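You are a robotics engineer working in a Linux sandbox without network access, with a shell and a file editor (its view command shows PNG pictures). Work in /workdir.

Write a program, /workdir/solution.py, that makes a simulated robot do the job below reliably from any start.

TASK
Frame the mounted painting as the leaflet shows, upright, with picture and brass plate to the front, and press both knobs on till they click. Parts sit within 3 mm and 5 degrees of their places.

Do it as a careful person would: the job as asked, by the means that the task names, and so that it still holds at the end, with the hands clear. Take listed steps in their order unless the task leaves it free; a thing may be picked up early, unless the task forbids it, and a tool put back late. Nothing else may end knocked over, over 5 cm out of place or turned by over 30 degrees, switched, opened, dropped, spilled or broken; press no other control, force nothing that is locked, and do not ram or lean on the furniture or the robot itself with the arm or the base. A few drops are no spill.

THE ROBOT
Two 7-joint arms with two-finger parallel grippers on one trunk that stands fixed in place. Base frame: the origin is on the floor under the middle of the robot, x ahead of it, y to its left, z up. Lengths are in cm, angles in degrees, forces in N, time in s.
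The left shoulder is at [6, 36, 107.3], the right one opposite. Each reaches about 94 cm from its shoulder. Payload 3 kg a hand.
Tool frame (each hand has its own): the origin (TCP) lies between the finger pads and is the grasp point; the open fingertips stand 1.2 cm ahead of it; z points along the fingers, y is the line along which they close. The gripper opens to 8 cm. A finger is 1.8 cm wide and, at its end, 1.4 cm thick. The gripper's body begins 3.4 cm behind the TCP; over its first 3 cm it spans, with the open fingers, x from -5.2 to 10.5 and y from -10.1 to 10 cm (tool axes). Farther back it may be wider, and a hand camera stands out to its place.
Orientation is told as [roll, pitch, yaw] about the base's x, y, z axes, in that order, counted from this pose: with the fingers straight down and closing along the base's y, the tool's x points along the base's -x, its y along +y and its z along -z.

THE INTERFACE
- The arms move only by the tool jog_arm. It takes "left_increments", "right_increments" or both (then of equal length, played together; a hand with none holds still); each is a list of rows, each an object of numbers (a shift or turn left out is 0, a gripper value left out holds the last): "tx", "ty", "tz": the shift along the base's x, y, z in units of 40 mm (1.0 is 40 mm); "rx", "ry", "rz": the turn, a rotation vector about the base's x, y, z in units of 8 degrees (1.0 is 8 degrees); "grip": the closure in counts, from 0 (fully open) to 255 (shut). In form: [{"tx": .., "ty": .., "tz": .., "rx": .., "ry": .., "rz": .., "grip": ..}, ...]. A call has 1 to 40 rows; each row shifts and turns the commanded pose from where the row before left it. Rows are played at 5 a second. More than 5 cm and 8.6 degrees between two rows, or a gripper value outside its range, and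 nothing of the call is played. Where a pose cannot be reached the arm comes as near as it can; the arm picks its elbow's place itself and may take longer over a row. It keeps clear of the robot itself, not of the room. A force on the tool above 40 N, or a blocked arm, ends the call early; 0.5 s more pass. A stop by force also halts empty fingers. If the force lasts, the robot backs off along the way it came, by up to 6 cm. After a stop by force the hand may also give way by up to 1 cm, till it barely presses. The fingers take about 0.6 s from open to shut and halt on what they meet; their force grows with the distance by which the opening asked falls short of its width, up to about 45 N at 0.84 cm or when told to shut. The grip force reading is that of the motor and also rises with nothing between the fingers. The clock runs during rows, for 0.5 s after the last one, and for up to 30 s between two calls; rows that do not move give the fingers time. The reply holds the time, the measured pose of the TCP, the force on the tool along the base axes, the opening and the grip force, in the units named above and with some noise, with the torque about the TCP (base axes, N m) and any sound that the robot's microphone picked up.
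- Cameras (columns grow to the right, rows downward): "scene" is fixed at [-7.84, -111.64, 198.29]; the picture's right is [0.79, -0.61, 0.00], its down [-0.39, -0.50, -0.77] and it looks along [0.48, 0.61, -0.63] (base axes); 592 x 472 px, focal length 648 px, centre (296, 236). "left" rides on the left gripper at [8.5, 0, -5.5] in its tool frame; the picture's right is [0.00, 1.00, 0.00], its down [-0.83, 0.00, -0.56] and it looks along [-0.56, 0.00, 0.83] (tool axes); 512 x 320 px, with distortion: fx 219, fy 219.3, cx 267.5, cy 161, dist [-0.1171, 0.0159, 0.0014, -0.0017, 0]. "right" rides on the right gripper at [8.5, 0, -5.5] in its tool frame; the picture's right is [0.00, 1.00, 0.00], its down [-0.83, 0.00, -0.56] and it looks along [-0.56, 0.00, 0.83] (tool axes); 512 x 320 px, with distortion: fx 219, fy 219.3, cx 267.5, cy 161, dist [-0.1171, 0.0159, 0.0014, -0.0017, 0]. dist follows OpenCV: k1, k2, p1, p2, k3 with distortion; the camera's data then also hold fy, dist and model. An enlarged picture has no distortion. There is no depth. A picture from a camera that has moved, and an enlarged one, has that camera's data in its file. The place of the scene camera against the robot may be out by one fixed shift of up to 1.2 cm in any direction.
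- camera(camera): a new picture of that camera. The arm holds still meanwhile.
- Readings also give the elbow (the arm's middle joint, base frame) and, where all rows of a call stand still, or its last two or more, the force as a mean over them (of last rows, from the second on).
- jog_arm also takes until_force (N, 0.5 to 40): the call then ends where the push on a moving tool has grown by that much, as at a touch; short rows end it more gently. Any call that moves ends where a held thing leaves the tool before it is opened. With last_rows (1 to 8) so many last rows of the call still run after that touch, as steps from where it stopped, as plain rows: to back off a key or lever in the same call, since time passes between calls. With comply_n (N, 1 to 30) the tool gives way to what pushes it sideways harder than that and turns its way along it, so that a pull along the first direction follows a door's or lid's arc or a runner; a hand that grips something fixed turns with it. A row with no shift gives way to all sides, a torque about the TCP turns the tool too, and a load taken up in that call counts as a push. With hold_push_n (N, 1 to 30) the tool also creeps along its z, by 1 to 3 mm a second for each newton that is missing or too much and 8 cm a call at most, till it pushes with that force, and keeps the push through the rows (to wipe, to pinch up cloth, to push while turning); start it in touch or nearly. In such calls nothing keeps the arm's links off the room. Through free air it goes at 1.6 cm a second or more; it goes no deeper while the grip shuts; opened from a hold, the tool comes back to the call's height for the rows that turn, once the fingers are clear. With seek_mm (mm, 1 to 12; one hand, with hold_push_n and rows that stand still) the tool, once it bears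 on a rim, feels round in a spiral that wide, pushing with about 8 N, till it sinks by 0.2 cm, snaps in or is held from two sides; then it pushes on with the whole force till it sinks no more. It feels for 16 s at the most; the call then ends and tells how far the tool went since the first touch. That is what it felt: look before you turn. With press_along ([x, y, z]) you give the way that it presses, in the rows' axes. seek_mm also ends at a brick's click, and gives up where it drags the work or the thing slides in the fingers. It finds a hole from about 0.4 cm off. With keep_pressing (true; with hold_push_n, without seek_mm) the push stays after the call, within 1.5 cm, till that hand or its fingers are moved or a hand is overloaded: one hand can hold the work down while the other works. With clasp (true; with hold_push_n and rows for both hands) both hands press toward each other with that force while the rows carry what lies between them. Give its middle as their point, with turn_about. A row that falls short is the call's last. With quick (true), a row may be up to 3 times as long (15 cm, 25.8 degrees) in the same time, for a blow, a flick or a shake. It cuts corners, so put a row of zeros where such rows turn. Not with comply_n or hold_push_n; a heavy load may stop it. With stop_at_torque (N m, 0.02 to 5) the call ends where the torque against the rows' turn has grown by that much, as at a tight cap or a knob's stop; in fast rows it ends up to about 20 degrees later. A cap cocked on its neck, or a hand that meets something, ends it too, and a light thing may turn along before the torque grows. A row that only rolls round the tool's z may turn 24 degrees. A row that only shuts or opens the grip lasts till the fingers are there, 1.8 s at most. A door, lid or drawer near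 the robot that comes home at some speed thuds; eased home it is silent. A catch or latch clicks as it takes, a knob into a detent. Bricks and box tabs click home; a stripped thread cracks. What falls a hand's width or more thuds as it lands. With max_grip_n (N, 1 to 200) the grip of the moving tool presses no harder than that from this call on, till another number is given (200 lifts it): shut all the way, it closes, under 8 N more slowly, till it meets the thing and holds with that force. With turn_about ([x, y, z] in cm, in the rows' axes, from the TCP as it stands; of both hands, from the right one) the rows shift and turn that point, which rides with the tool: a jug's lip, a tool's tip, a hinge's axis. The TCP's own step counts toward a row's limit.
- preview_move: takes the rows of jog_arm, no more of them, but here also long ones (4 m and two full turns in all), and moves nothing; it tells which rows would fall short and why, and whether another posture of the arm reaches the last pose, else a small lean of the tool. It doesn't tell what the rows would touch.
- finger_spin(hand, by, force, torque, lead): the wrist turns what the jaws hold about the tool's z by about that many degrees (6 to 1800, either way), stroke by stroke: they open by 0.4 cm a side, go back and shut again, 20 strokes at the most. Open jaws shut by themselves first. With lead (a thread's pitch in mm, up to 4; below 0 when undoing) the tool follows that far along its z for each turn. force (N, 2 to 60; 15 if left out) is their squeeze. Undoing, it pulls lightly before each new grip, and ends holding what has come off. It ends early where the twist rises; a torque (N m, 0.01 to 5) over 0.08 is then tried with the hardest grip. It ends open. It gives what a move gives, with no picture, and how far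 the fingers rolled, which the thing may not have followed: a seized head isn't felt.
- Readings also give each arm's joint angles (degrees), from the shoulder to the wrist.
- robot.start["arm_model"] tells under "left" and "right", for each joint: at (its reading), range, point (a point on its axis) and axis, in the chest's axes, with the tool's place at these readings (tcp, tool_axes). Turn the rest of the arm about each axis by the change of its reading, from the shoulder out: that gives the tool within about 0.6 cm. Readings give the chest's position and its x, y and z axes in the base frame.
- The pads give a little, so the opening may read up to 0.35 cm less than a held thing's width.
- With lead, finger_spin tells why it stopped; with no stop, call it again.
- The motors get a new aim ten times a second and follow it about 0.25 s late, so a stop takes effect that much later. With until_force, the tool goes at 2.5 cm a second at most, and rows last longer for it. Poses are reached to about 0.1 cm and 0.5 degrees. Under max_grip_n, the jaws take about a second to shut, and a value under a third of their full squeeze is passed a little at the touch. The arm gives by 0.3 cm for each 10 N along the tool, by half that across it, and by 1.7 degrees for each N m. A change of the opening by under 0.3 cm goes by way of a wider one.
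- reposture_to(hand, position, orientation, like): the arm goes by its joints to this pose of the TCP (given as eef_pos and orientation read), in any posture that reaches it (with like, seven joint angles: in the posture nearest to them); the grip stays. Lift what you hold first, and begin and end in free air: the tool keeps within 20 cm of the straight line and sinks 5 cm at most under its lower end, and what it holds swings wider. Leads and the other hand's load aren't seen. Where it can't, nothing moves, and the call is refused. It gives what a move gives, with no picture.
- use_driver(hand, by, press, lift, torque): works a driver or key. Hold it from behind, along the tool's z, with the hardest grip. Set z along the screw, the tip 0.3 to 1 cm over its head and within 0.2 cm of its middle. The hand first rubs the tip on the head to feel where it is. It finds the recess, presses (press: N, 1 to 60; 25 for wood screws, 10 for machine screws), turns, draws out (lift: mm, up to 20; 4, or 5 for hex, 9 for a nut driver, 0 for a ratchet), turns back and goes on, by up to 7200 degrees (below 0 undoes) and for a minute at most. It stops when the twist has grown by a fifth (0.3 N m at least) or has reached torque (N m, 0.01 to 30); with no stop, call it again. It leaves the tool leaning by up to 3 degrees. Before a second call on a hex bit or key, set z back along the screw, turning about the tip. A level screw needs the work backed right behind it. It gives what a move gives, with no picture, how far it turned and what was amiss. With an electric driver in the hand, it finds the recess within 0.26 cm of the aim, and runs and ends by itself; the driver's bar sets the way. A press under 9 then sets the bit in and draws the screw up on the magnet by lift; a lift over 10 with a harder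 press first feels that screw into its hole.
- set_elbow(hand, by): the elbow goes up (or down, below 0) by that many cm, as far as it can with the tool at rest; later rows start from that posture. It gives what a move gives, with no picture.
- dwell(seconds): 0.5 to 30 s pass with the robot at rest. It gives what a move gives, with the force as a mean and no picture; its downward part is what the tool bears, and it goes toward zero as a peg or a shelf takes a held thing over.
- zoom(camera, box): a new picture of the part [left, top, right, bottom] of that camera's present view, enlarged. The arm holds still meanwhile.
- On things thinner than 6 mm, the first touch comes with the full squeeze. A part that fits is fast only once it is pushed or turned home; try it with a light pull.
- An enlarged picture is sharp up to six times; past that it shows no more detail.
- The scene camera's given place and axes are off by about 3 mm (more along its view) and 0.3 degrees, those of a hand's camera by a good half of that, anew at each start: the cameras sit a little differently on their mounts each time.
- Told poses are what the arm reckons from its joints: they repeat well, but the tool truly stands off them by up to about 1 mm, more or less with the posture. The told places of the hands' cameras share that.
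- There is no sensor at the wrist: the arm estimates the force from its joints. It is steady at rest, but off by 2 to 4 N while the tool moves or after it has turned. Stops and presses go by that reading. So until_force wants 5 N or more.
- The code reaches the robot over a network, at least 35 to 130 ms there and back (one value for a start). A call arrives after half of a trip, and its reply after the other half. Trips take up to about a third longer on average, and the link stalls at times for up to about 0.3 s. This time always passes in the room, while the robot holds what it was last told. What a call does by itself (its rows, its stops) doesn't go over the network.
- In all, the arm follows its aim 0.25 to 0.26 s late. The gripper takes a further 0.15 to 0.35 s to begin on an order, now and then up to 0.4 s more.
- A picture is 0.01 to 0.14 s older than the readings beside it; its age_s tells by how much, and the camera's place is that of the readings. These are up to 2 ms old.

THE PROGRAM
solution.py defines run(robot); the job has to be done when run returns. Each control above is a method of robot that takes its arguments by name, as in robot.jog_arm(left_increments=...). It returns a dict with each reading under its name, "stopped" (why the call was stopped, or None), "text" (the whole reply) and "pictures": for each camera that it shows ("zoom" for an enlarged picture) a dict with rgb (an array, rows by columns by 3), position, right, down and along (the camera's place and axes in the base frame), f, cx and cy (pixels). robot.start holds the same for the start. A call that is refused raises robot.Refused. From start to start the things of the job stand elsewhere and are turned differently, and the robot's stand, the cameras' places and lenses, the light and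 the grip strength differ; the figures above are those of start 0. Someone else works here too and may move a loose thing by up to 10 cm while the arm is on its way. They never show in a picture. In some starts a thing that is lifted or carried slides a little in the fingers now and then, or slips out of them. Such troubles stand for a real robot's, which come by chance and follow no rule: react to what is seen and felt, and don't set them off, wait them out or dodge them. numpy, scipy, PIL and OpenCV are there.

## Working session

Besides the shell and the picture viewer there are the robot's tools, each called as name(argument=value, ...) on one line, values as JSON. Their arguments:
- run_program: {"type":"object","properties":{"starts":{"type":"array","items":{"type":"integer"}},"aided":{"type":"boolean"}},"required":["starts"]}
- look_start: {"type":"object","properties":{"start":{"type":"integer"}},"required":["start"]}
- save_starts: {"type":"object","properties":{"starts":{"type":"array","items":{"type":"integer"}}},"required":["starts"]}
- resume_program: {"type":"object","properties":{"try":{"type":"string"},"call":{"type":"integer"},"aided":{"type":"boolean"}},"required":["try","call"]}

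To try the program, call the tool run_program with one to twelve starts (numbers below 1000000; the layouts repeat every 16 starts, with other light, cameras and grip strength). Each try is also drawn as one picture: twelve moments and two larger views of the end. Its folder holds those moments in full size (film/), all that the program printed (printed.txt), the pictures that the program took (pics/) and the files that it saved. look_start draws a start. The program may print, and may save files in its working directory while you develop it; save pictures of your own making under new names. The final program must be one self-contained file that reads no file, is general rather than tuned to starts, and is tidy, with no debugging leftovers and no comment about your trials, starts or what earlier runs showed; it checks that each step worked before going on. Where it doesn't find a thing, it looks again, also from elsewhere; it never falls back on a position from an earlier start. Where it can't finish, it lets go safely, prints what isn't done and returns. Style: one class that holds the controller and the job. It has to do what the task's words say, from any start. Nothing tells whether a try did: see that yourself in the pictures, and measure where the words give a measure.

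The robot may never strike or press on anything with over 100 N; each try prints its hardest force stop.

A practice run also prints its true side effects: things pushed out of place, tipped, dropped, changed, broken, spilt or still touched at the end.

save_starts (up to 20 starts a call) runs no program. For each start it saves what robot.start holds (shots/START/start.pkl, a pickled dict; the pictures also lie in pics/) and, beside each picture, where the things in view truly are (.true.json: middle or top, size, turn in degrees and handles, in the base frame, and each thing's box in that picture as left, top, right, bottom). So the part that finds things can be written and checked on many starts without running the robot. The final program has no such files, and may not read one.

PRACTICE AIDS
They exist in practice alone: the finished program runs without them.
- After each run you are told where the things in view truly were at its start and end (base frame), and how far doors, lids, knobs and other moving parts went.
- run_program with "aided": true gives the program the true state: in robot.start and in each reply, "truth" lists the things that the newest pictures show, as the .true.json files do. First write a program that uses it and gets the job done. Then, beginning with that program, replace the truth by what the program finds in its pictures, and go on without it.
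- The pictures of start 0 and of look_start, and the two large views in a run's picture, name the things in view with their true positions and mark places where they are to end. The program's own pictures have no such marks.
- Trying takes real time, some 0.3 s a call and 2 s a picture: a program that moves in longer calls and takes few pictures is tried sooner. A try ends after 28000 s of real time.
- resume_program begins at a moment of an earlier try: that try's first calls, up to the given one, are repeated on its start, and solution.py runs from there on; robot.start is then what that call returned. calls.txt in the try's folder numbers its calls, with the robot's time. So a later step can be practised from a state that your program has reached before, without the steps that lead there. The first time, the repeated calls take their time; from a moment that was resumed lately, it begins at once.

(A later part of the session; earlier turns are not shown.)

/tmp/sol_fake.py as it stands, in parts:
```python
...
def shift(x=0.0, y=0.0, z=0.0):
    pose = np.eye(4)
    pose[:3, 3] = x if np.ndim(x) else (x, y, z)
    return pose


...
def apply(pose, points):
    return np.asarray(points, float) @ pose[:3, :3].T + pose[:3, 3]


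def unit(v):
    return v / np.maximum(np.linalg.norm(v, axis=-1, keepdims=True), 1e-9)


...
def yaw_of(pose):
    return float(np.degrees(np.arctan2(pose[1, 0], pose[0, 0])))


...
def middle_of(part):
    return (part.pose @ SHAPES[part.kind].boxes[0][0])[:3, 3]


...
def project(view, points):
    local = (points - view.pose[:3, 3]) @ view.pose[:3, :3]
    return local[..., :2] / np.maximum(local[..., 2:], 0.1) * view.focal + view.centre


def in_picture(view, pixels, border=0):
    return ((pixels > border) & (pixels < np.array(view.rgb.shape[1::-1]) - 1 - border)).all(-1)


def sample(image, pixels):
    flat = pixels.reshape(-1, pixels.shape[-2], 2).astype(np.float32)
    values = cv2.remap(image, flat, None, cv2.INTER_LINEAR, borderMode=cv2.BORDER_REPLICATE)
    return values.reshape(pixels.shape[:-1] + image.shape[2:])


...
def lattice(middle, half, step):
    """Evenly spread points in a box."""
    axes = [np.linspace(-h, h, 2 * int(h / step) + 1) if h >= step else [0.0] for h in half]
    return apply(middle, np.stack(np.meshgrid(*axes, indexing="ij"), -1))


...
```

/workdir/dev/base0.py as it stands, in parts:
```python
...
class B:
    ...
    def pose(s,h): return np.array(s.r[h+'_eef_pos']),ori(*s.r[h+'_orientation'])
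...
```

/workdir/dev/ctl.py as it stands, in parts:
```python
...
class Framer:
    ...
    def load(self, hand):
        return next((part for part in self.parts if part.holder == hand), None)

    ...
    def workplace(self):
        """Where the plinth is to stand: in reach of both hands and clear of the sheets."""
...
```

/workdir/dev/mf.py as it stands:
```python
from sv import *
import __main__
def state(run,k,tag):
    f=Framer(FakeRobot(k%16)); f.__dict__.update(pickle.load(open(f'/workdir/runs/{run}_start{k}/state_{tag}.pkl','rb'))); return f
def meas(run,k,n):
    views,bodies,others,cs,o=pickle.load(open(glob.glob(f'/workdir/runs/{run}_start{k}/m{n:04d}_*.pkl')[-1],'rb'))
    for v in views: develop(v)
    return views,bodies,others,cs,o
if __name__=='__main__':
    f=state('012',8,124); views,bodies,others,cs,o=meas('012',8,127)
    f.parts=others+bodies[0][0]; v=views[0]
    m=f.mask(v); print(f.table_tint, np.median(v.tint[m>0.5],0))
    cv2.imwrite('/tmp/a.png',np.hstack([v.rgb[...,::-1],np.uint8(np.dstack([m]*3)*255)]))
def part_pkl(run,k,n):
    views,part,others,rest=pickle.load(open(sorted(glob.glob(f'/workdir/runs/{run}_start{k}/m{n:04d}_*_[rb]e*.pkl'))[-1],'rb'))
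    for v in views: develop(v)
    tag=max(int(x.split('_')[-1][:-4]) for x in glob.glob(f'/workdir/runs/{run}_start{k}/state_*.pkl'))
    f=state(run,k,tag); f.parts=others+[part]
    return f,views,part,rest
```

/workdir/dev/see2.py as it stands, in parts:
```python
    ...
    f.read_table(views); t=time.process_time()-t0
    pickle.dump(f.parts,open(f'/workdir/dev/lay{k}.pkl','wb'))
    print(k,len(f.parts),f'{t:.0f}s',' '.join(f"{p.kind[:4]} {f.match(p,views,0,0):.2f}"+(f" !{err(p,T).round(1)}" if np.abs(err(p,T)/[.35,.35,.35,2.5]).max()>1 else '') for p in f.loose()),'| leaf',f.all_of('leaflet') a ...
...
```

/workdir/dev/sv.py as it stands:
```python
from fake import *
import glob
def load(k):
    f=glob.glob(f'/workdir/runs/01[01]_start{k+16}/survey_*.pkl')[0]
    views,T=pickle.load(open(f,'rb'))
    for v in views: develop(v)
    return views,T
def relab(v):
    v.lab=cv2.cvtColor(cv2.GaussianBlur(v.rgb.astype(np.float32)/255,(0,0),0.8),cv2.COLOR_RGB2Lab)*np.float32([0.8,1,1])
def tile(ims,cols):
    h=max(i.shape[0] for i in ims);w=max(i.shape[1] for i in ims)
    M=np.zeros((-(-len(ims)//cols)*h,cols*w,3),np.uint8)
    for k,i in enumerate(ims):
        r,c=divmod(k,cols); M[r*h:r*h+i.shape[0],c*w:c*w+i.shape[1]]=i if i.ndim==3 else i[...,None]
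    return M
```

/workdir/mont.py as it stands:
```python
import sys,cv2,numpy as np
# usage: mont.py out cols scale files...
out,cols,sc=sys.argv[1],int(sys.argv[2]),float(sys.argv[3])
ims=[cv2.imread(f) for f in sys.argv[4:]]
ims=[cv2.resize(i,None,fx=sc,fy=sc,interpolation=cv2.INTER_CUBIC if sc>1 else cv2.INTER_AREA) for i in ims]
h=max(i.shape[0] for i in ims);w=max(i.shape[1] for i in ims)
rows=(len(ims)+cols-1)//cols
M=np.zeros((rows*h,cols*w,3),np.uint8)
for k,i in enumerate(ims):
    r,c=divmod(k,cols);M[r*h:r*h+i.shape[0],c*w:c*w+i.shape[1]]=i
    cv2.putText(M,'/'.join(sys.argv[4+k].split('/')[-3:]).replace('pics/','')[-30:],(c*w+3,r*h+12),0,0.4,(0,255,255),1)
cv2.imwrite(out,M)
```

```bash
cd /workdir/dev && ./lg 016 37 270 373 190 | grep -E "install|jog|settled|hold|fit.*(board|painting|mount)" | cut -c1-200; ls /workdir/runs/016_start37/m041*.jpg /workdir/runs/016_start37/m042*.jpg
```

```text
[270 424s] jog left {'uf': 22} [65.54, -13.89, 94.99] F [-2.8, 1.5, 16.5] w 3.19 []
[274 427s] === install board
[282 442s] jog left {'uf': 9} [86.51, 10.18, 91.42] F [2.4, 0.7, 0.8] w 3.28 []
[284 444s] jog left {'uf': 9} [83.51, 10.14, 91.78] F [-0.9, -1.7, -1.2] w 3.29 []
[285 446s] hold left board at [-0. 2.95 15.87] z [ 0. -0. -1.] w 0.22 tool [83.52 10.13 91.78] q [ 16. 58. 5. 54. -8. 60. -66.]
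[290 452s] fit m0290_045_board [('board', 0.93, 158, ([ 0. , 0.01, 0.05, -0.11, 0.02, 0.06])), ('plinth', 0.99, 259, ([-0.06, -0.02, -0.05, -0.03, 0. , -0.08]))] 
[292 455s] jog left {'uf': 8} [66.11, -3.79, 111.99] F [0.1, 1.3, 1.5] w 0.22 []
[294 455s] fit m0294_047_board [('board', 0.92, 158, ([-0.04, 0. , 0.05, -0.13, 0.04, -0.15])), ('plinth', 0.97, 306, ([ 0.02, -0.03, -0.02, -0.01, -0.01, -0.02]))] 
[297 458s] settled 3 miss [-0.01 0.03 0.01] [-0.08 0.05 -0.03]
[298 461s] jog left {'uf': 6} [66.11, -3.87, 110.58] F [2.4, -0.1, 1.0] w 0.22 []
[299 467s] jog left {'uf': 9} [66.11, -3.88, 96.59] F [-0.3, -0.3, -0.3] w 0.22 []
[303 469s] === install painting
[313 486s] jog right {'uf': 9} [87.69, -42.91, 91.42] F [0.2, 0.2, 0.3] w 3.22 []
[315 488s] jog right {'uf': 9} [85.71, -42.27, 91.79] F [-0.1, -0.1, -1.1] w 3.22 []
[316 489s] hold right painting at [ 0. 0.06 15.96] z [-0. 0. -1.] w 0.16 tool [ 85.79 -42.19 91.82] q [ -6. 55. 2. 58. -4. 62. -74.]
[325 503s] fit m0325_053_painting [('painting', 1.0, 167, ([ 0.01, -0. , 0.05, -0.03, -0.05, 0.01])), ('plinth', 0.99, 208, ([ 0. , -0.02, 0.01, -0.03, -0. , 0.16]))] 
[327 507s] jog right {'uf': 8} [65.54, -6.74, 112.05] F [2.5, 0.9, 0.4] w 0.16 []
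[329 507s] fit m0329_055_painting [('painting', 0.99, 176, ([-0.01, 0. , 0.04, 0. , -0.02, 0. ])), ('plinth', 0.92, 247, ([ 0. , 0.02, -0. , 0.04, -0.01, -0.05]))] 
[331 509s] settled 2 miss [-0.01 0.02 -0.01] [-0.09 0.31 0.02]
[332 511s] jog right {'uf': 6} [65.65, -6.8, 110.63] F [1.3, -0.3, 1.1] w 0.16 []
[333 518s] jog right {'uf': 9} [65.6, -6.8, 96.69] F [-3.2, -1.7, -2.4] w 0.16 []
[337 520s] === install mount
[346 534s] jog left {'uf': 9} [76.55, 24.67, 91.49] F [-1.1, -0.9, 1.9] w 3.19 []
[348 536s] hold left mount at [-0. -0.01 15.86] z [-0. -0. -1.] w 0.16 tool [76.5 24.59 91.46] q [ 5. 40. 6. 84. -5. 58. -105.]
[356 546s] fit m0356_061_mount [('mount', 0.99, 141, ([ 0.02, 0.01, 0.05, -0.07, -0.09, -0.01])), ('plinth', 0.99, 301, ([-0.01, 0.02, 0.01, -0.04, 0.18, -0.31]))] 
[358 549s] jog left {'uf': 8} [65.0, -7.03, 111.78] F [1.2, -0.6, 1.4] w 0.16 []
[360 549s] fit m0360_063_mount [('mount', 0.98, 148, ([-0.01, 0.03, 0.06, -0.06, 0. , -0.04])), ('plinth', 1.0, 345, ([ 0.01, -0. , 0. , 0.01, 0.03, 0.06]))] 
[367 556s] settled 7 miss [-0.01 -0.04 0.02] [ 0.19 -0.06 -0.14]
[368 558s] jog left {'uf': 6} [64.97, -7.09, 110.52] F [1.1, 0.5, 1.0] w 0.16 []
[369 566s] jog left {'uf': 9} [64.99, -7.11, 96.8] F [-1.6, 1.0, -3.0] w 0.16 []
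[373 568s] === install pane
/workdir/runs/016_start37/m0411_072_pane_best.jpg
/workdir/runs/016_start37/m0411_073_pane.jpg
/workdir/runs/016_start37/m0422_074_plinth.jpg
/workdir/runs/016_start37/m0422_075_pane_best.jpg
```

```bash
cd /workdir && python3 mont.py /tmp/a.png 1 1.3 runs/016_start37/m0411_073_pane.jpg runs/016_start37/m0422_075_pane_best.jpg
```

```text
(no output)
```

View /tmp/a.png

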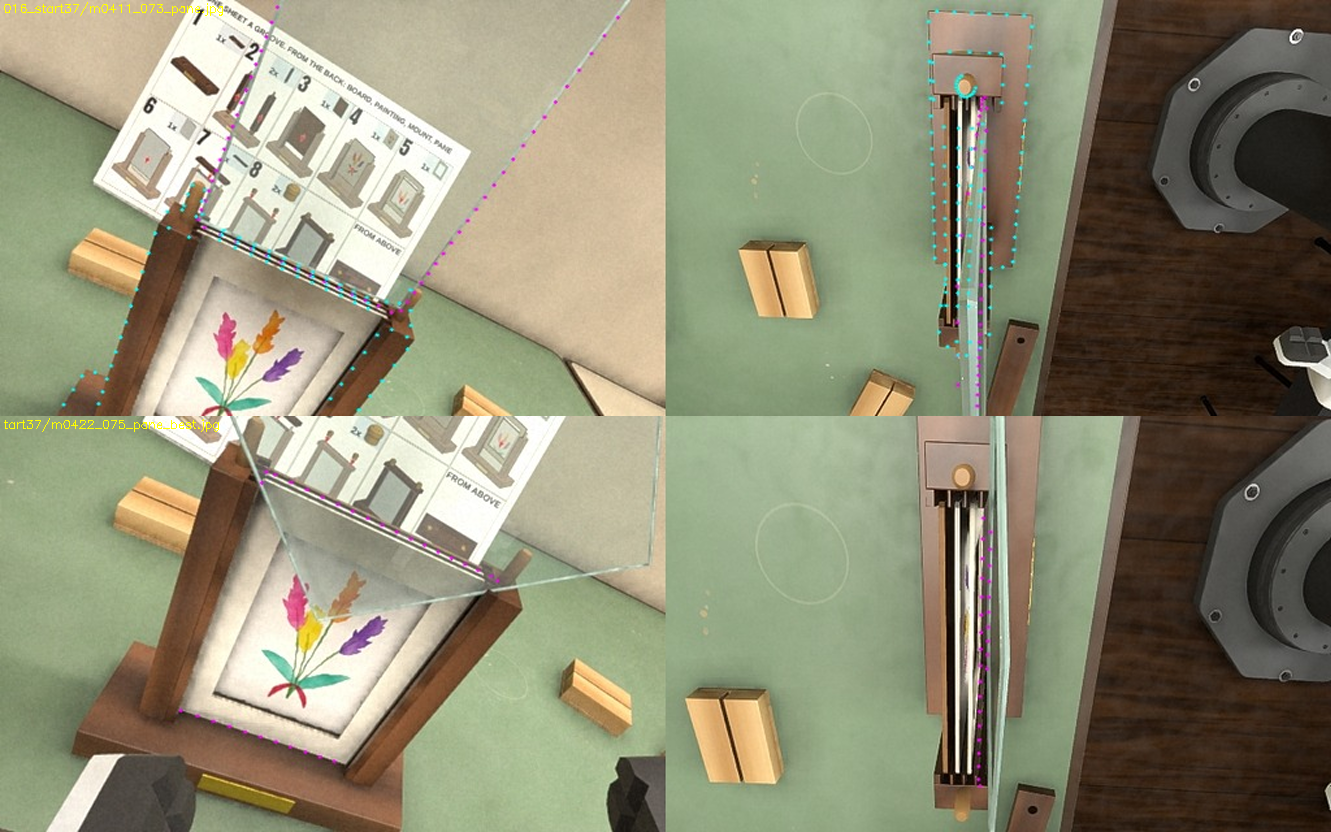

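```bash
cd /workdir/dev && grep -n "=== install\|TROUBLE" /workdir/runs/016_start32/log.txt | cut -c1-120; ./lg 016 32 100 235 175 | grep -v "_best" | sed 's/fit m[0-9_]*post//; s/jog//' | tail -52
```

```text
47:[125 223s] === install post
70:[177 297s] === install post
123:[289 433s] TROUBLE the post won't go in ['install', 'install', 'start_in']
127:[305 456s] === install post
140:[328 484s] === install board
166:[369 541s] === install painting
185:[409 596s] === install mount
233:[517 712s] TROUBLE the mount won't go in ['install', 'install', 'start_in']
237:[533 737s] === install mount
255:[558 767s] === install pane
278:[607 833s] === install rail
296:[647 889s] === install knob
314:[682 939s] === install knob
[100 178s]  right {'hold_push_n': 12} [83.12, -18.21, 78.77] F [-4.1, 0.0, 11.0] w 7.97 []
[101 185s]  right {'hold_push_n': 12} [64.11, -5.96, 78.77] F [2.1, -1.1, 12.4] w 7.99 []
[103 187s] m0103_015_plinth_refind 1.0 [ 0.65 -0.68 -0. 0. -0. 0.86] up 1.0
[125 223s] fit m0125_016_plinth [('plinth', 0.98, 1274, ([ 0.1 , 0.15, -0.14, -0.03, -0. , -0.41]))] {'left': ([ 0.14, -0.09, 0. , 0.04, -0.14, 0.36, 0.17]), 'right': ([-0.19,
[125 223s] === install post
[125 223s] grip post left (0, 0) [-0.45 0. 5.5 ] 1.0
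[131 234s] m0131_017_post_refind 0.94 [-0.27 0.15 -0. 0. -0. -0.54] up -0.0
[133 238s]  left {'uf': 9} [63.29, 24.09, 77.06] F [-3.6, -0.8, 3.2] w 4.21 []
[134 238s] m0134_018_post_still 0.68 79 [ 0.02 0.05 -0. 0. -0. -0.55]
[135 239s] hold left post at [-0.43 0. 5.54] z [ 1. -0. -0.01] w 2.16 tool [63.3 24.09 77.07] q [ 13. 35. -1. 118. 2. 28. 48.]
[144 253s] ribbing (np.float64(-1.0), np.float64(0.20352397201787742))
[151 262s]  right {'uf': 9} [72.41, -0.77, 100.94] F [-1.3, -0.9, 1.6] w 5.75 []
[152 263s] hold right post at [ 0. -0.04 17.42] z [-0. 0. -1.] w 3.19 tool [ 72.37 -0.79 100.95] q [ 11. 38. 7. 85. 71. 66. -20.]
[165 282s]  [('post', 0.99, 182, ([ 0.04, 0.08, -0.02, 0.01, -0.17, -0.04])), ('plinth', 1.0, 210, ([ 0.06, -0.02, -0.03, 0.07, -0. , -0.06]))] 
[167 285s]  right {'uf': 8} [64.69, 0.56, 97.01] F [-0.3, 0.3, 1.8] w 3.19 []
[169 285s]  [('post', 0.97, 192, ([ 0.1 , 0.06, -0.12, 0.02, -0.16, 0.27])), ('plinth', 1.0, 242, ([-0.01, -0.01, -0.01, 0.12, 0.03, -0.01]))] 
[171 288s] settled 2 miss [ 0.01 -0. -0.01] [ 0.18 -0.22 0.14]
[172 290s]  right {'uf': 6} [64.7, 0.44, 95.7] F [1.0, 0.6, 1.2] w 3.19 []
[173 294s]  right {'uf': 22} [64.79, 0.54, 94.64] F [-3.2, -0.7, 17.0] w 3.19 []
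[177 297s] fit m0177_025_plinth [('plinth', 1.0, 103, ([ 0. , -0.03, -0. , 0.05, -0.02, 0.07]))] 
[177 297s] seat post [0.96 0.09]
[177 297s] === install post
[177 297s] grip post right (0, 0) [-0.43 0. 7.12] 2.4
[185 311s] m0185_027_post_refind 1.0 [ 0.08 -0.06 -0. -0. -0. -0.12] up 0.0
[187 315s]  right {'uf': 9} [73.86, -32.71, 77.09] F [-1.2, 0.9, 1.9] w 4.4 []
[188 315s] m0188_028_post_still 0.98 76 [ 0.07 -0.02 -0. -0. -0. -0.01]
[189 317s] hold right post at [-0.37 0. 7.22] z [ 0.97 -0. -0.26] w 2.19 tool [ 73.86 -32.72 76.97] q [ 4. 55. -3. 77. 3. 63. 1.]
[196 327s] ribbing (np.float64(1.0), np.float64(0.005154410462973026))
[204 341s]  left {'uf': 9} [73.9, 4.64, 105.29] F [-0.4, -1.8, -0.7] w 5.67 []
[205 342s] hold left post at [ 0. 0.03 17.34] z [ 0. 0. -1.] w 3.19 tool [ 73.89 4.59 105.34] q [ -0. 34. 23. 83. 34. 57. -185.]
[219 364s]  [('post', 1.0, 213, ([ 0.05, 0. , -0.09, -0.03, -0.07, -0.19])), ('plinth', 1.0, 225, ([ 0.1 , 0.02, 0.03, -0. , -0.03, -0.06]))] 
[221 367s]  left {'uf': 8} [64.96, -13.59, 96.93] F [0.0, 0.0, 0.6] w 3.19 []
[223 367s]  [('post', 0.96, 221, ([ 0.05, -0. , -0.11, -0.09, -0.08, 0.08])), ('plinth', 1.0, 241, ([-0.01, 0.01, 0.03, -0.01, 0.03, 0.08]))] 
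[225 370s] settled 2 miss [ 0.03 -0.01 0.06] [-0.09 0.09 -0. ]
[226 372s]  left {'uf': 6} [65.01, -13.66, 96.29] F [2.0, -2.0, -1.1] w 3.19 ['stopped in row 10 (left hand): TOUCH
[228 374s]  left {'uf': 8} [64.86, -13.71, 97.1] F [0.3, 0.1, -0.2] w 3.19 []
[230 374s]  [('post', 0.95, 222, ([ 0.05, -0.02, -0.11, -0.2 , -0.06, -0.68])), ('plinth', 0.98, 241, ([-0.02, 0.01, 0.02, -0. , 0.04, 0.02]))] 
```

```bash
cd /workdir/dev && ./lg 016 32 230 330 175 | grep -v "_best" | sed 's/fit m[0-9_]*post//; s/jog//; s/stopped in row//' | grep -v "'uf': 8" | head -48; cd ..;  python3 mont.py /tmp/a.png 1 1.5 runs/016_start32/m0223_*post.jpg runs/016_start32/m0279*post.jpg runs/016_start32/m028*post.jpg
```

```text
[230 374s]  [('post', 0.95, 222, ([ 0.05, -0.02, -0.11, -0.2 , -0.06, -0.68])), ('plinth', 0.98, 241, ([-0.02, 0.01, 0.02, -0. , 0.04, 0.02]))] 
[237 381s] settled 7 miss [ 0.03 0.06 -0.06] [ 0.3 -0.15 -0.2 ]
[238 384s]  left {'uf': 6} [64.92, -13.82, 96.27] F [1.3, 1.0, 0.1] w 3.19 [' 9 (left hand): TOUCH
[242 386s]  [('post', 0.98, 221, ([ 0.04, -0.03, -0.09, -0.23, -0.06, -0.66])), ('plinth', 1.0, 242, ([ 0.02, 0.01, 0.01, -0. , 0.04, 0.02]))] 
[245 389s] settled 3 miss [ 0.02 0.02 -0.04] [-0.06 0.1 -0.22]
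[246 392s]  left {'uf': 6} [65.0, -13.64, 96.25] F [-0.7, 0.6, -0.5] w 3.19 [' 9 (left hand): TOUCH
[250 393s]  [('post', 0.98, 220, ([ 0.06, -0. , -0.09, -0.15, -0.07, 0.22])), ('plinth', 0.99, 242, ([ 0. , -0.02, 0. , 0. , 0.04, -0.01]))] 
[251 395s] settled 1 miss [ 0.01 0.01 -0.01] [-0.06 -0.03 -0. ]
[252 398s]  left {'uf': 6} [64.99, -13.73, 96.27] F [1.6, 0.6, 0.2] w 3.19 [' 9 (left hand): TOUCH
[256 399s]  [('post', 0.97, 219, ([ 0.06, -0. , -0.1 , -0.17, -0.08, 0.37])), ('plinth', 0.94, 242, ([-0.01, -0. , 0. , 0. , 0.04, -0.06]))] 
[258 402s] settled 2 miss [-0.02 -0.02 0.05] [ 0.04 -0.04 -0.17]
[259 404s]  left {'uf': 6} [65.01, -13.74, 96.26] F [0.5, -0.5, 1.8] w 3.19 [' 10 (left hand): TOUCH
[263 406s]  [('post', 0.94, 219, ([ 0.05, 0.01, -0.1 , -0.13, -0.05, 0.56])), ('plinth', 0.93, 242, ([-0.01, 0.01, 0. , 0.01, 0.03, 0.05]))] 
[266 410s] settled 3 miss [ 0.01 -0.03 0.04] [ 0.12 -0.05 0.22]
[267 412s]  left {'uf': 6} [65.0, -13.69, 96.28] F [0.3, -1.6, 1.3] w 3.19 [' 9 (left hand): TOUCH
[271 414s]  [('post', 0.94, 222, ([ 0.05, -0.02, -0.1 , -0.08, -0.07, -0.6 ])), ('plinth', 0.94, 242, ([ 0.01, -0.01, 0. , 0. , 0.03, -0.05]))] 
[278 422s] settled 7 miss [-0.04 -0.04 -0.06] [-0.01 -0.08 -0.29]
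[279 424s]  left {'uf': 6} [64.95, -13.9, 96.42] F [-1.2, 0.0, 0.9] w 3.19 [' 8 (left hand): TOUCH
[283 425s]  [('post', 0.93, 218, ([ 0.04, -0. , -0.09, -0.09, -0.06, 0.13])), ('plinth', 0.96, 242, ([0.01, 0.01, 0. , 0. , 0.04, 0.01]))] 
[286 429s] settled 3 miss [-0. -0.03 0.01] [-0.08 0.25 0.36]
[287 432s]  left {'uf': 6} [65.13, -13.7, 96.28] F [0.5, -0.9, 1.3] w 3.19 [' 10 (left hand): TOUCH
[289 433s] TROUBLE the post won't go in ['install', 'install', 'start_in']
[305 456s] SURVEY 15 [('leaflet', [105.9, -19.4, 88.2]), ('plinth', [64.9, -6.5, 76.1]), ('pane', [68.6, -47.5, 84.5]), ('mount', [74.7, 18.6, 84.5]), ('board', [89.8, 10.3, 8
[305 456s] === install post
[311 464s]  [('post', 1.0, 277, ([ 0.07, -0.01, -0.12, 0.04, -0.08, -0.55])), ('plinth', 1.0, 234, ([ 0.01, 0.06, -0.01, 0.04, -0.02, 0.01]))] 
[315 467s]  [('post', 1.0, 281, ([ 0.05, 0.01, -0.09, -0.05, -0.04, -0.14])), ('plinth', 0.82, 246, ([-0.02, -0.03, 0. , 0.01, 0. , -0. ]))] 
[322 474s] settled 7 miss [0.04 0.11 0.01] [-0.13 -0.08 0.16]
[323 477s]  left {'uf': 6} [65.06, -13.6, 95.69] F [-4.4, -1.0, 1.0] w 3.19 []
[324 481s]  left {'uf': 22} [65.09, -13.69, 94.61] F [-0.1, 0.5, 16.2] w 3.19 []
[328 484s] fit m0328_053_plinth [('plinth', 1.0, 128, ([-0.03, 0.06, 0.01, -0.02, -0.05, -0.02]))] 
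[328 484s] seat post [ 1. -0.02]
[328 484s] === install board
[328 484s] === slide mount [74.74 18.57 84.5 ]
[328 484s] grip mount left (0, 0) [ 0. 0. 15.9] 0.1[ WARN:0@0.012] global loadsave.cpp:275 findDecoder imread_('runs/016_start32/m0279*post.jpg'): can't open/read file: check file path/integrity
Traceback (most recent call last):
  File "/workdir/mont.py", line 5, in <module>
    ims=[cv2.resize(i,None,fx=sc,fy=sc,interpolation=cv2.INTER_CUBIC if sc>1 else cv2.INTER_AREA) for i in ims]
         ~~~~~~~~~~^^^^^^^^^^^^^^^^^^^^^^^^^^^^^^^^^^^^^^^^^^^^^^^^^^^^^^^^^^^^^^^^^^^^^^^^^^^^^^
cv2.error: OpenCV(4.12.0) /io/opencv/modules/imgproc/src/resize.cpp:4208: error: (-215:Assertion failed) !ssize.empty() in function 'resize'
```

```bash
cd /workdir; ls runs/016_start32/m02[2-8]*post.jpg runs/016_start32/m0315*post.jpg; python3 mont.py /tmp/a.png 1 1.4 runs/016_start32/m0223_*post.jpg runs/016_start32/m0283*post.jpg runs/016_start32/m0315*post.jpg
```

```text
runs/016_start32/m0223_034_post.jpg
runs/016_start32/m0230_036_post.jpg
runs/016_start32/m0242_038_post.jpg
runs/016_start32/m0250_040_post.jpg
runs/016_start32/m0256_042_post.jpg
runs/016_start32/m0263_044_post.jpg
runs/016_start32/m0271_046_post.jpg
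runs/016_start32/m0283_048_post.jpg
runs/016_start32/m0315_052_post.jpg
```

View /tmp/a.png

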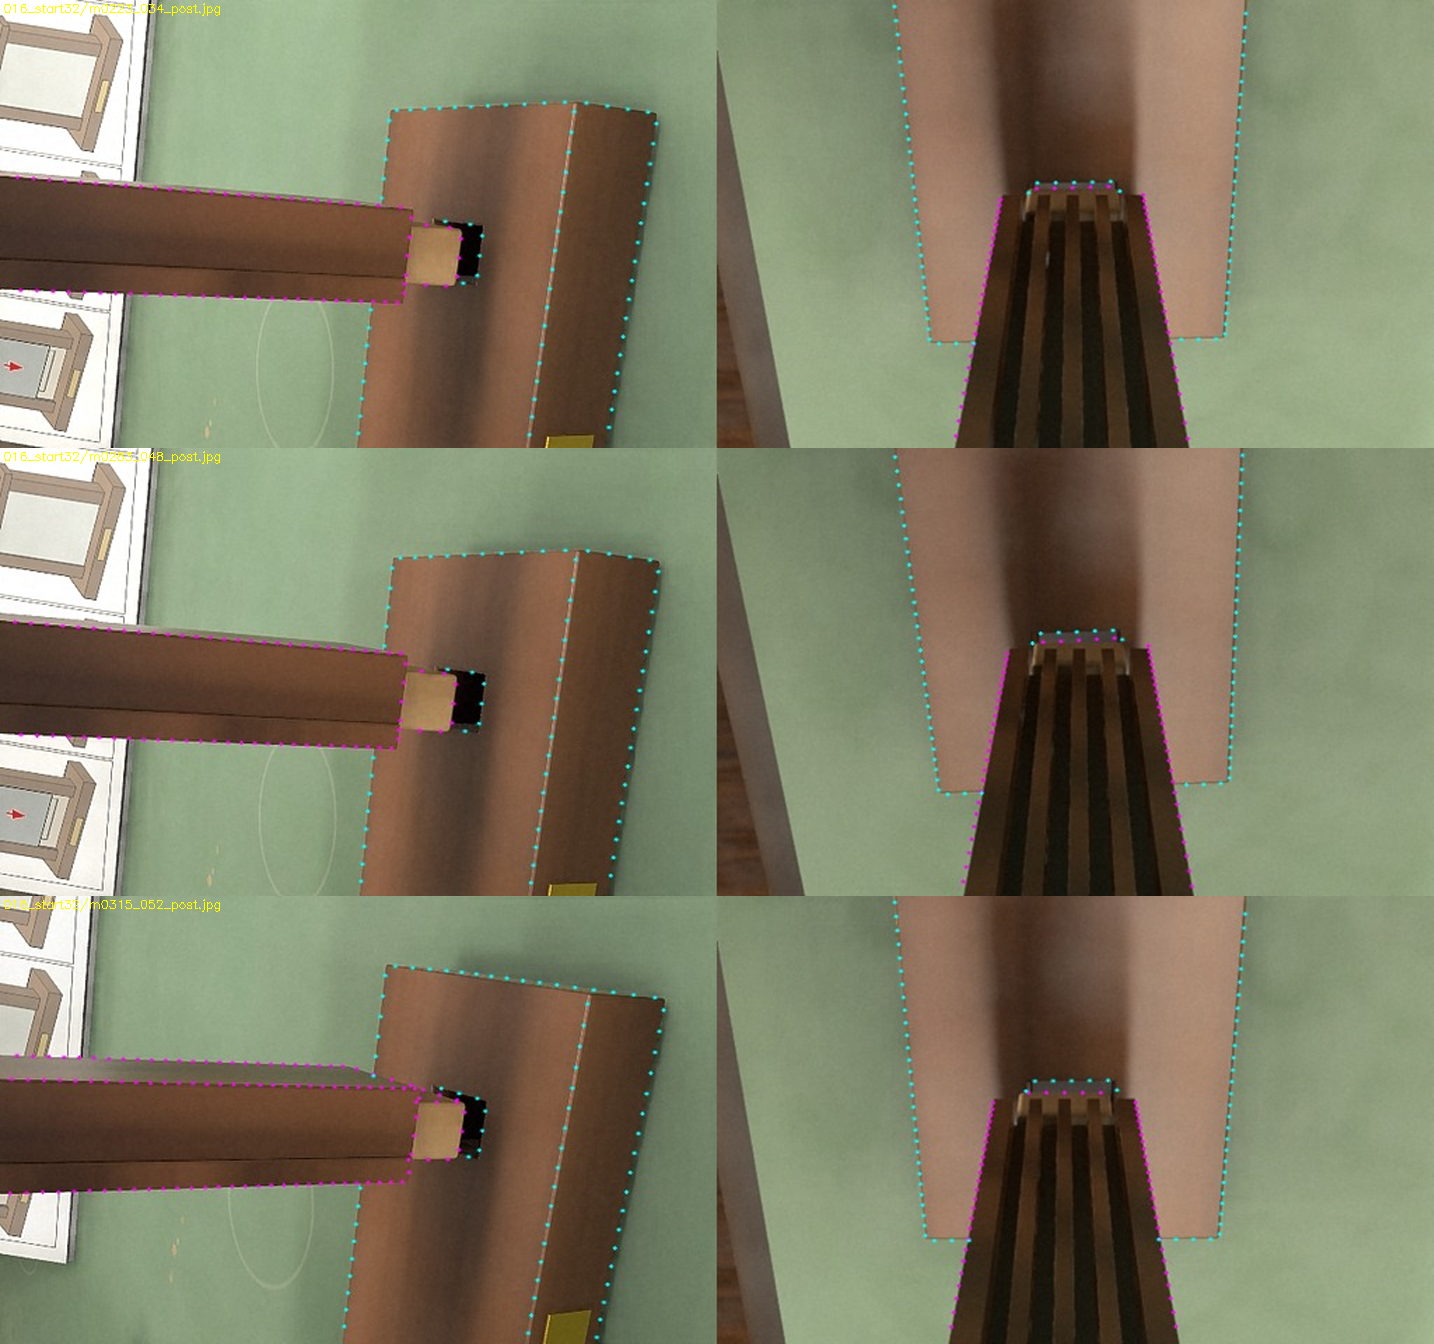

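```bash
cd /workdir/dev && export OMP_NUM_THREADS=1 OPENBLAS_NUM_THREADS=1; cat > k.py <<'E'
from mf import *
f=state('016',34,156)
for p in f.parts: print(p.kind,middle_of(p),round(yaw_of(p.pose)),p.holder)
print(f.table_low,f.table_high,f.workplace()[:3,3])
E
python3 k.py; cd ..; ls runs/016_start34/ | grep -v "^m0" | head -30; cat > /tmp/k2.py <<'E'
import sys; sys.path.insert(0,'/workdir/dev')
from mf import *
ims=[]
for k,pt in((33,(69.78,-16.89,76)),(36,(69.18,-22.41,76))):
    views,parts,tint=pickle.load(open(f'/workdir/runs/016_start{k}/survey_23.pkl','rb'))
    for v in views:
        u=project(v,np.array(pt)).round().astype(int)
        im=cv2.copyMakeBorder(v.rgb[...,::-1],300,300,300,300,0)[u[1]+300-22:u[1]+300+22,u[0]+300-22:u[0]+300+22]
        ims.append(cv2.resize(im,None,fx=5,fy=5,interpolation=cv2.INTER_CUBIC))
cv2.imwrite('/tmp/a.png',tile(ims,6))
E
python3 /tmp/k2.py
```

```text
leaflet [103.82 -15.12  88.21] -10 None
plinth [ 79.85 -16.75  76.2 ] -13 None
block [ 67.91 -46.33  76.3 ] -23 None
block [66.77 13.82 76.3 ] -3 None
block [87.31  6.65 76.3 ] -6 None
block [ 83.76 -45.31  76.3 ] 23 None
pane [ 67.86 -46.4   84.5 ] -21 None
mount [66.95 13.8  84.5 ] -3 None
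board [87.43  6.68 84.5 ] -6 None
painting [ 84.09 -45.14  84.5 ] 24 None
post [ 80.15 -63.99  76.68] -9 None
post [ 77.54 -33.12  76.6 ] -143 None
knob [ 58.1  -35.67  76.1 ] -3 None
knob [ 59.95 -57.74  76.1 ] 2 None
rail [ 59.41 -20.93  80.73] -12 right
[ 54.2 -76.3  70. ] [125.   43.3  75. ] [64.  -6.  77.4]
calls.txt
film
film.png
log.txt
pics
printed.txt
solution.py
state_121.pkl
state_156.pkl
state_187.pkl
state_27.pkl
survey_147.pkl
survey_167.pkl
survey_23.pkl
survey_53.pkl
```

View /tmp/a.png

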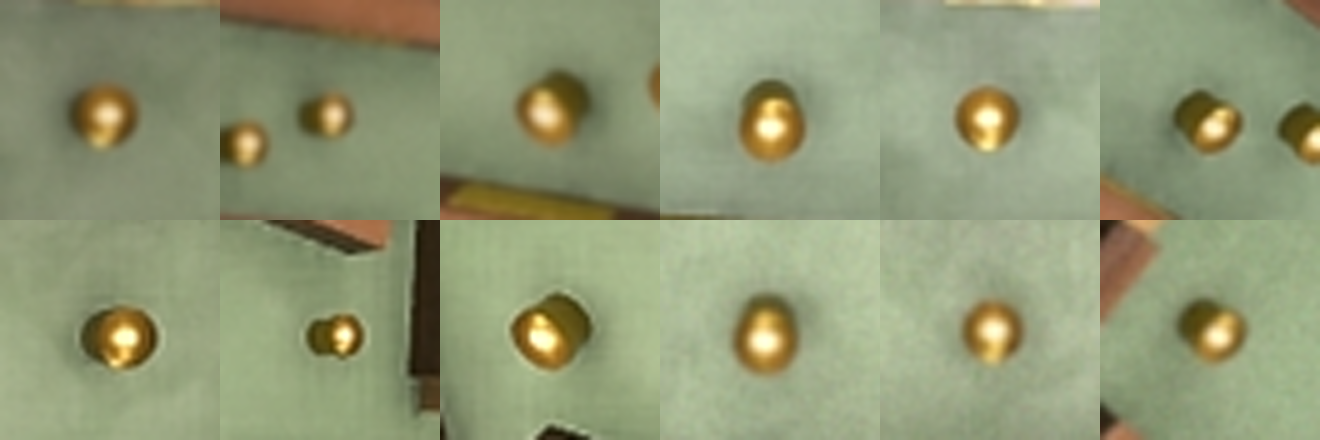

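```bash
cd /workdir/dev && export OMP_NUM_THREADS=1 OPENBLAS_NUM_THREADS=1; cat > k.py <<'E'
from mf import *
ims=[]
for k in range(16):
    views,T=load(k); parts=pickle.load(open(f'lay{k}.pkl','rb'))
    p=[q for q in parts if q.kind=='painting'][0]
    pts=apply(p.pose,lattice(shift(0,0,8.9),(0,7,9.5),0.1)[0]).transpose(1,0,2)[::-1,::-1]
    best=max(views,key=lambda v:(unit(pts.mean((0,1))-v.pose[:3,3])@p.pose[:3,0])*in_picture(v,project(v,pts)).mean())
    im=sample(best.rgb[...,::-1].copy(),project(best,pts)).copy()
    cv2.putText(im,f'{k} {yaw_of(p.pose):.0f}',(2,14),0,0.5,(255,0,0),1); ims.append(im)
cv2.imwrite('/tmp/a.png',tile(ims,8))
E
python3 k.py; grep -h "fit m.*plinth.*'left'" ../runs/01[3-6]_*/log.txt | sed 's/array//g; s/  */ /g' | cut -c1-230
```

```text
[117 196s] fit m0117_011_plinth [('plinth', 0.98, 1329, ([ 0.1 , 0.03, -0.14, -0.01, 0. , 0.18]))] {'left': ([ 0.13, -0. , -0.13, 0.04, -0.02, -0.06, 0.63]), 'right': ([-0.1 , -0.03, 0.02, -0.29, 0.29, -0.16, 0.24])}
[163 285s] fit m0163_012_plinth [('plinth', 0.99, 1315, ([ 0.08, -0.04, -0.09, -0.02, -0. , 0.1 ]))] {'left': ([-0.05, 0.08, -0.32, -0.04, 0.06, 0.14, 0.51]), 'right': ([ 0.12, 0.08, -0.21, 0.17, -0.1 , -0.11, 0.11])}
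[124 211s] fit m0124_011_plinth [('plinth', 0.99, 1314, ([ 0.07, -0.04, -0.08, -0.02, -0. , 0.1 ]))] {'left': ([ 0.02, -0.04, -0.26, -0.24, -0.08, 0.03, 0.34]), 'right': ([ 0.15, 0.11, -0.2 , 0.22, -0.15, -0.17, -0.01])}
[118 209s] fit m0118_011_plinth [('plinth', 0.97, 1325, ([ 0.11, -0.01, -0.09, -0.04, -0. , 0.02]))] {'left': ([-0.04, 0.12, 0.33, 0.1 , 0.04, 0.37, 0.51]), 'right': ([ 0.05, -0.07, -0.39, -0.12, -0.23, -0.01, 0.3 ])}
[155 270s] fit m0155_013_plinth [('plinth', 0.98, 1326, ([ 0.09, -0. , -0.13, 0.02, 0. , -0.1 ]))] {'left': ([ 0.28, 0.06, -0.05, 0.13, -0.37, 0.12, 0.37]), 'right': ([-0.11, -0.06, 0.01, -0.35, 0.26, 0.14, 0.22])}
[125 223s] fit m0125_016_plinth [('plinth', 0.98, 1274, ([ 0.1 , 0.15, -0.14, -0.03, -0. , -0.41]))] {'left': ([ 0.14, -0.09, 0. , 0.04, -0.14, 0.36, 0.17]), 'right': ([-0.19, 0.15, -0.04, 0.55, -0.23, 0.29, 0.26])}
[187 327s] fit m0187_015_plinth [('plinth', 0.95, 1009, ([ 0.04, 0.03, 0.13, -0.02, 0.01, 0.06]))] {'left': ([-0. , 0.11, -0.33, -0.1 , 0.09, 0.08, 0.2 ]), 'right': ([ 0.01, 0.41, 0. , 0.09, 0.01, 0.47, -0.3 ])}
[151 255s] fit m0151_017_plinth [('plinth', 0.99, 1245, ([-0.04, 0.17, -0.04, -0.02, -0.01, -0.35]))] {'left': ([ 0.16, -0.01, -0.08, -0.05, -0.14, 0.11, 0.36]), 'right': ([ 0.27, 0.06, -0.14, 0.08, -0.29, 0.11, 0.26])}
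```

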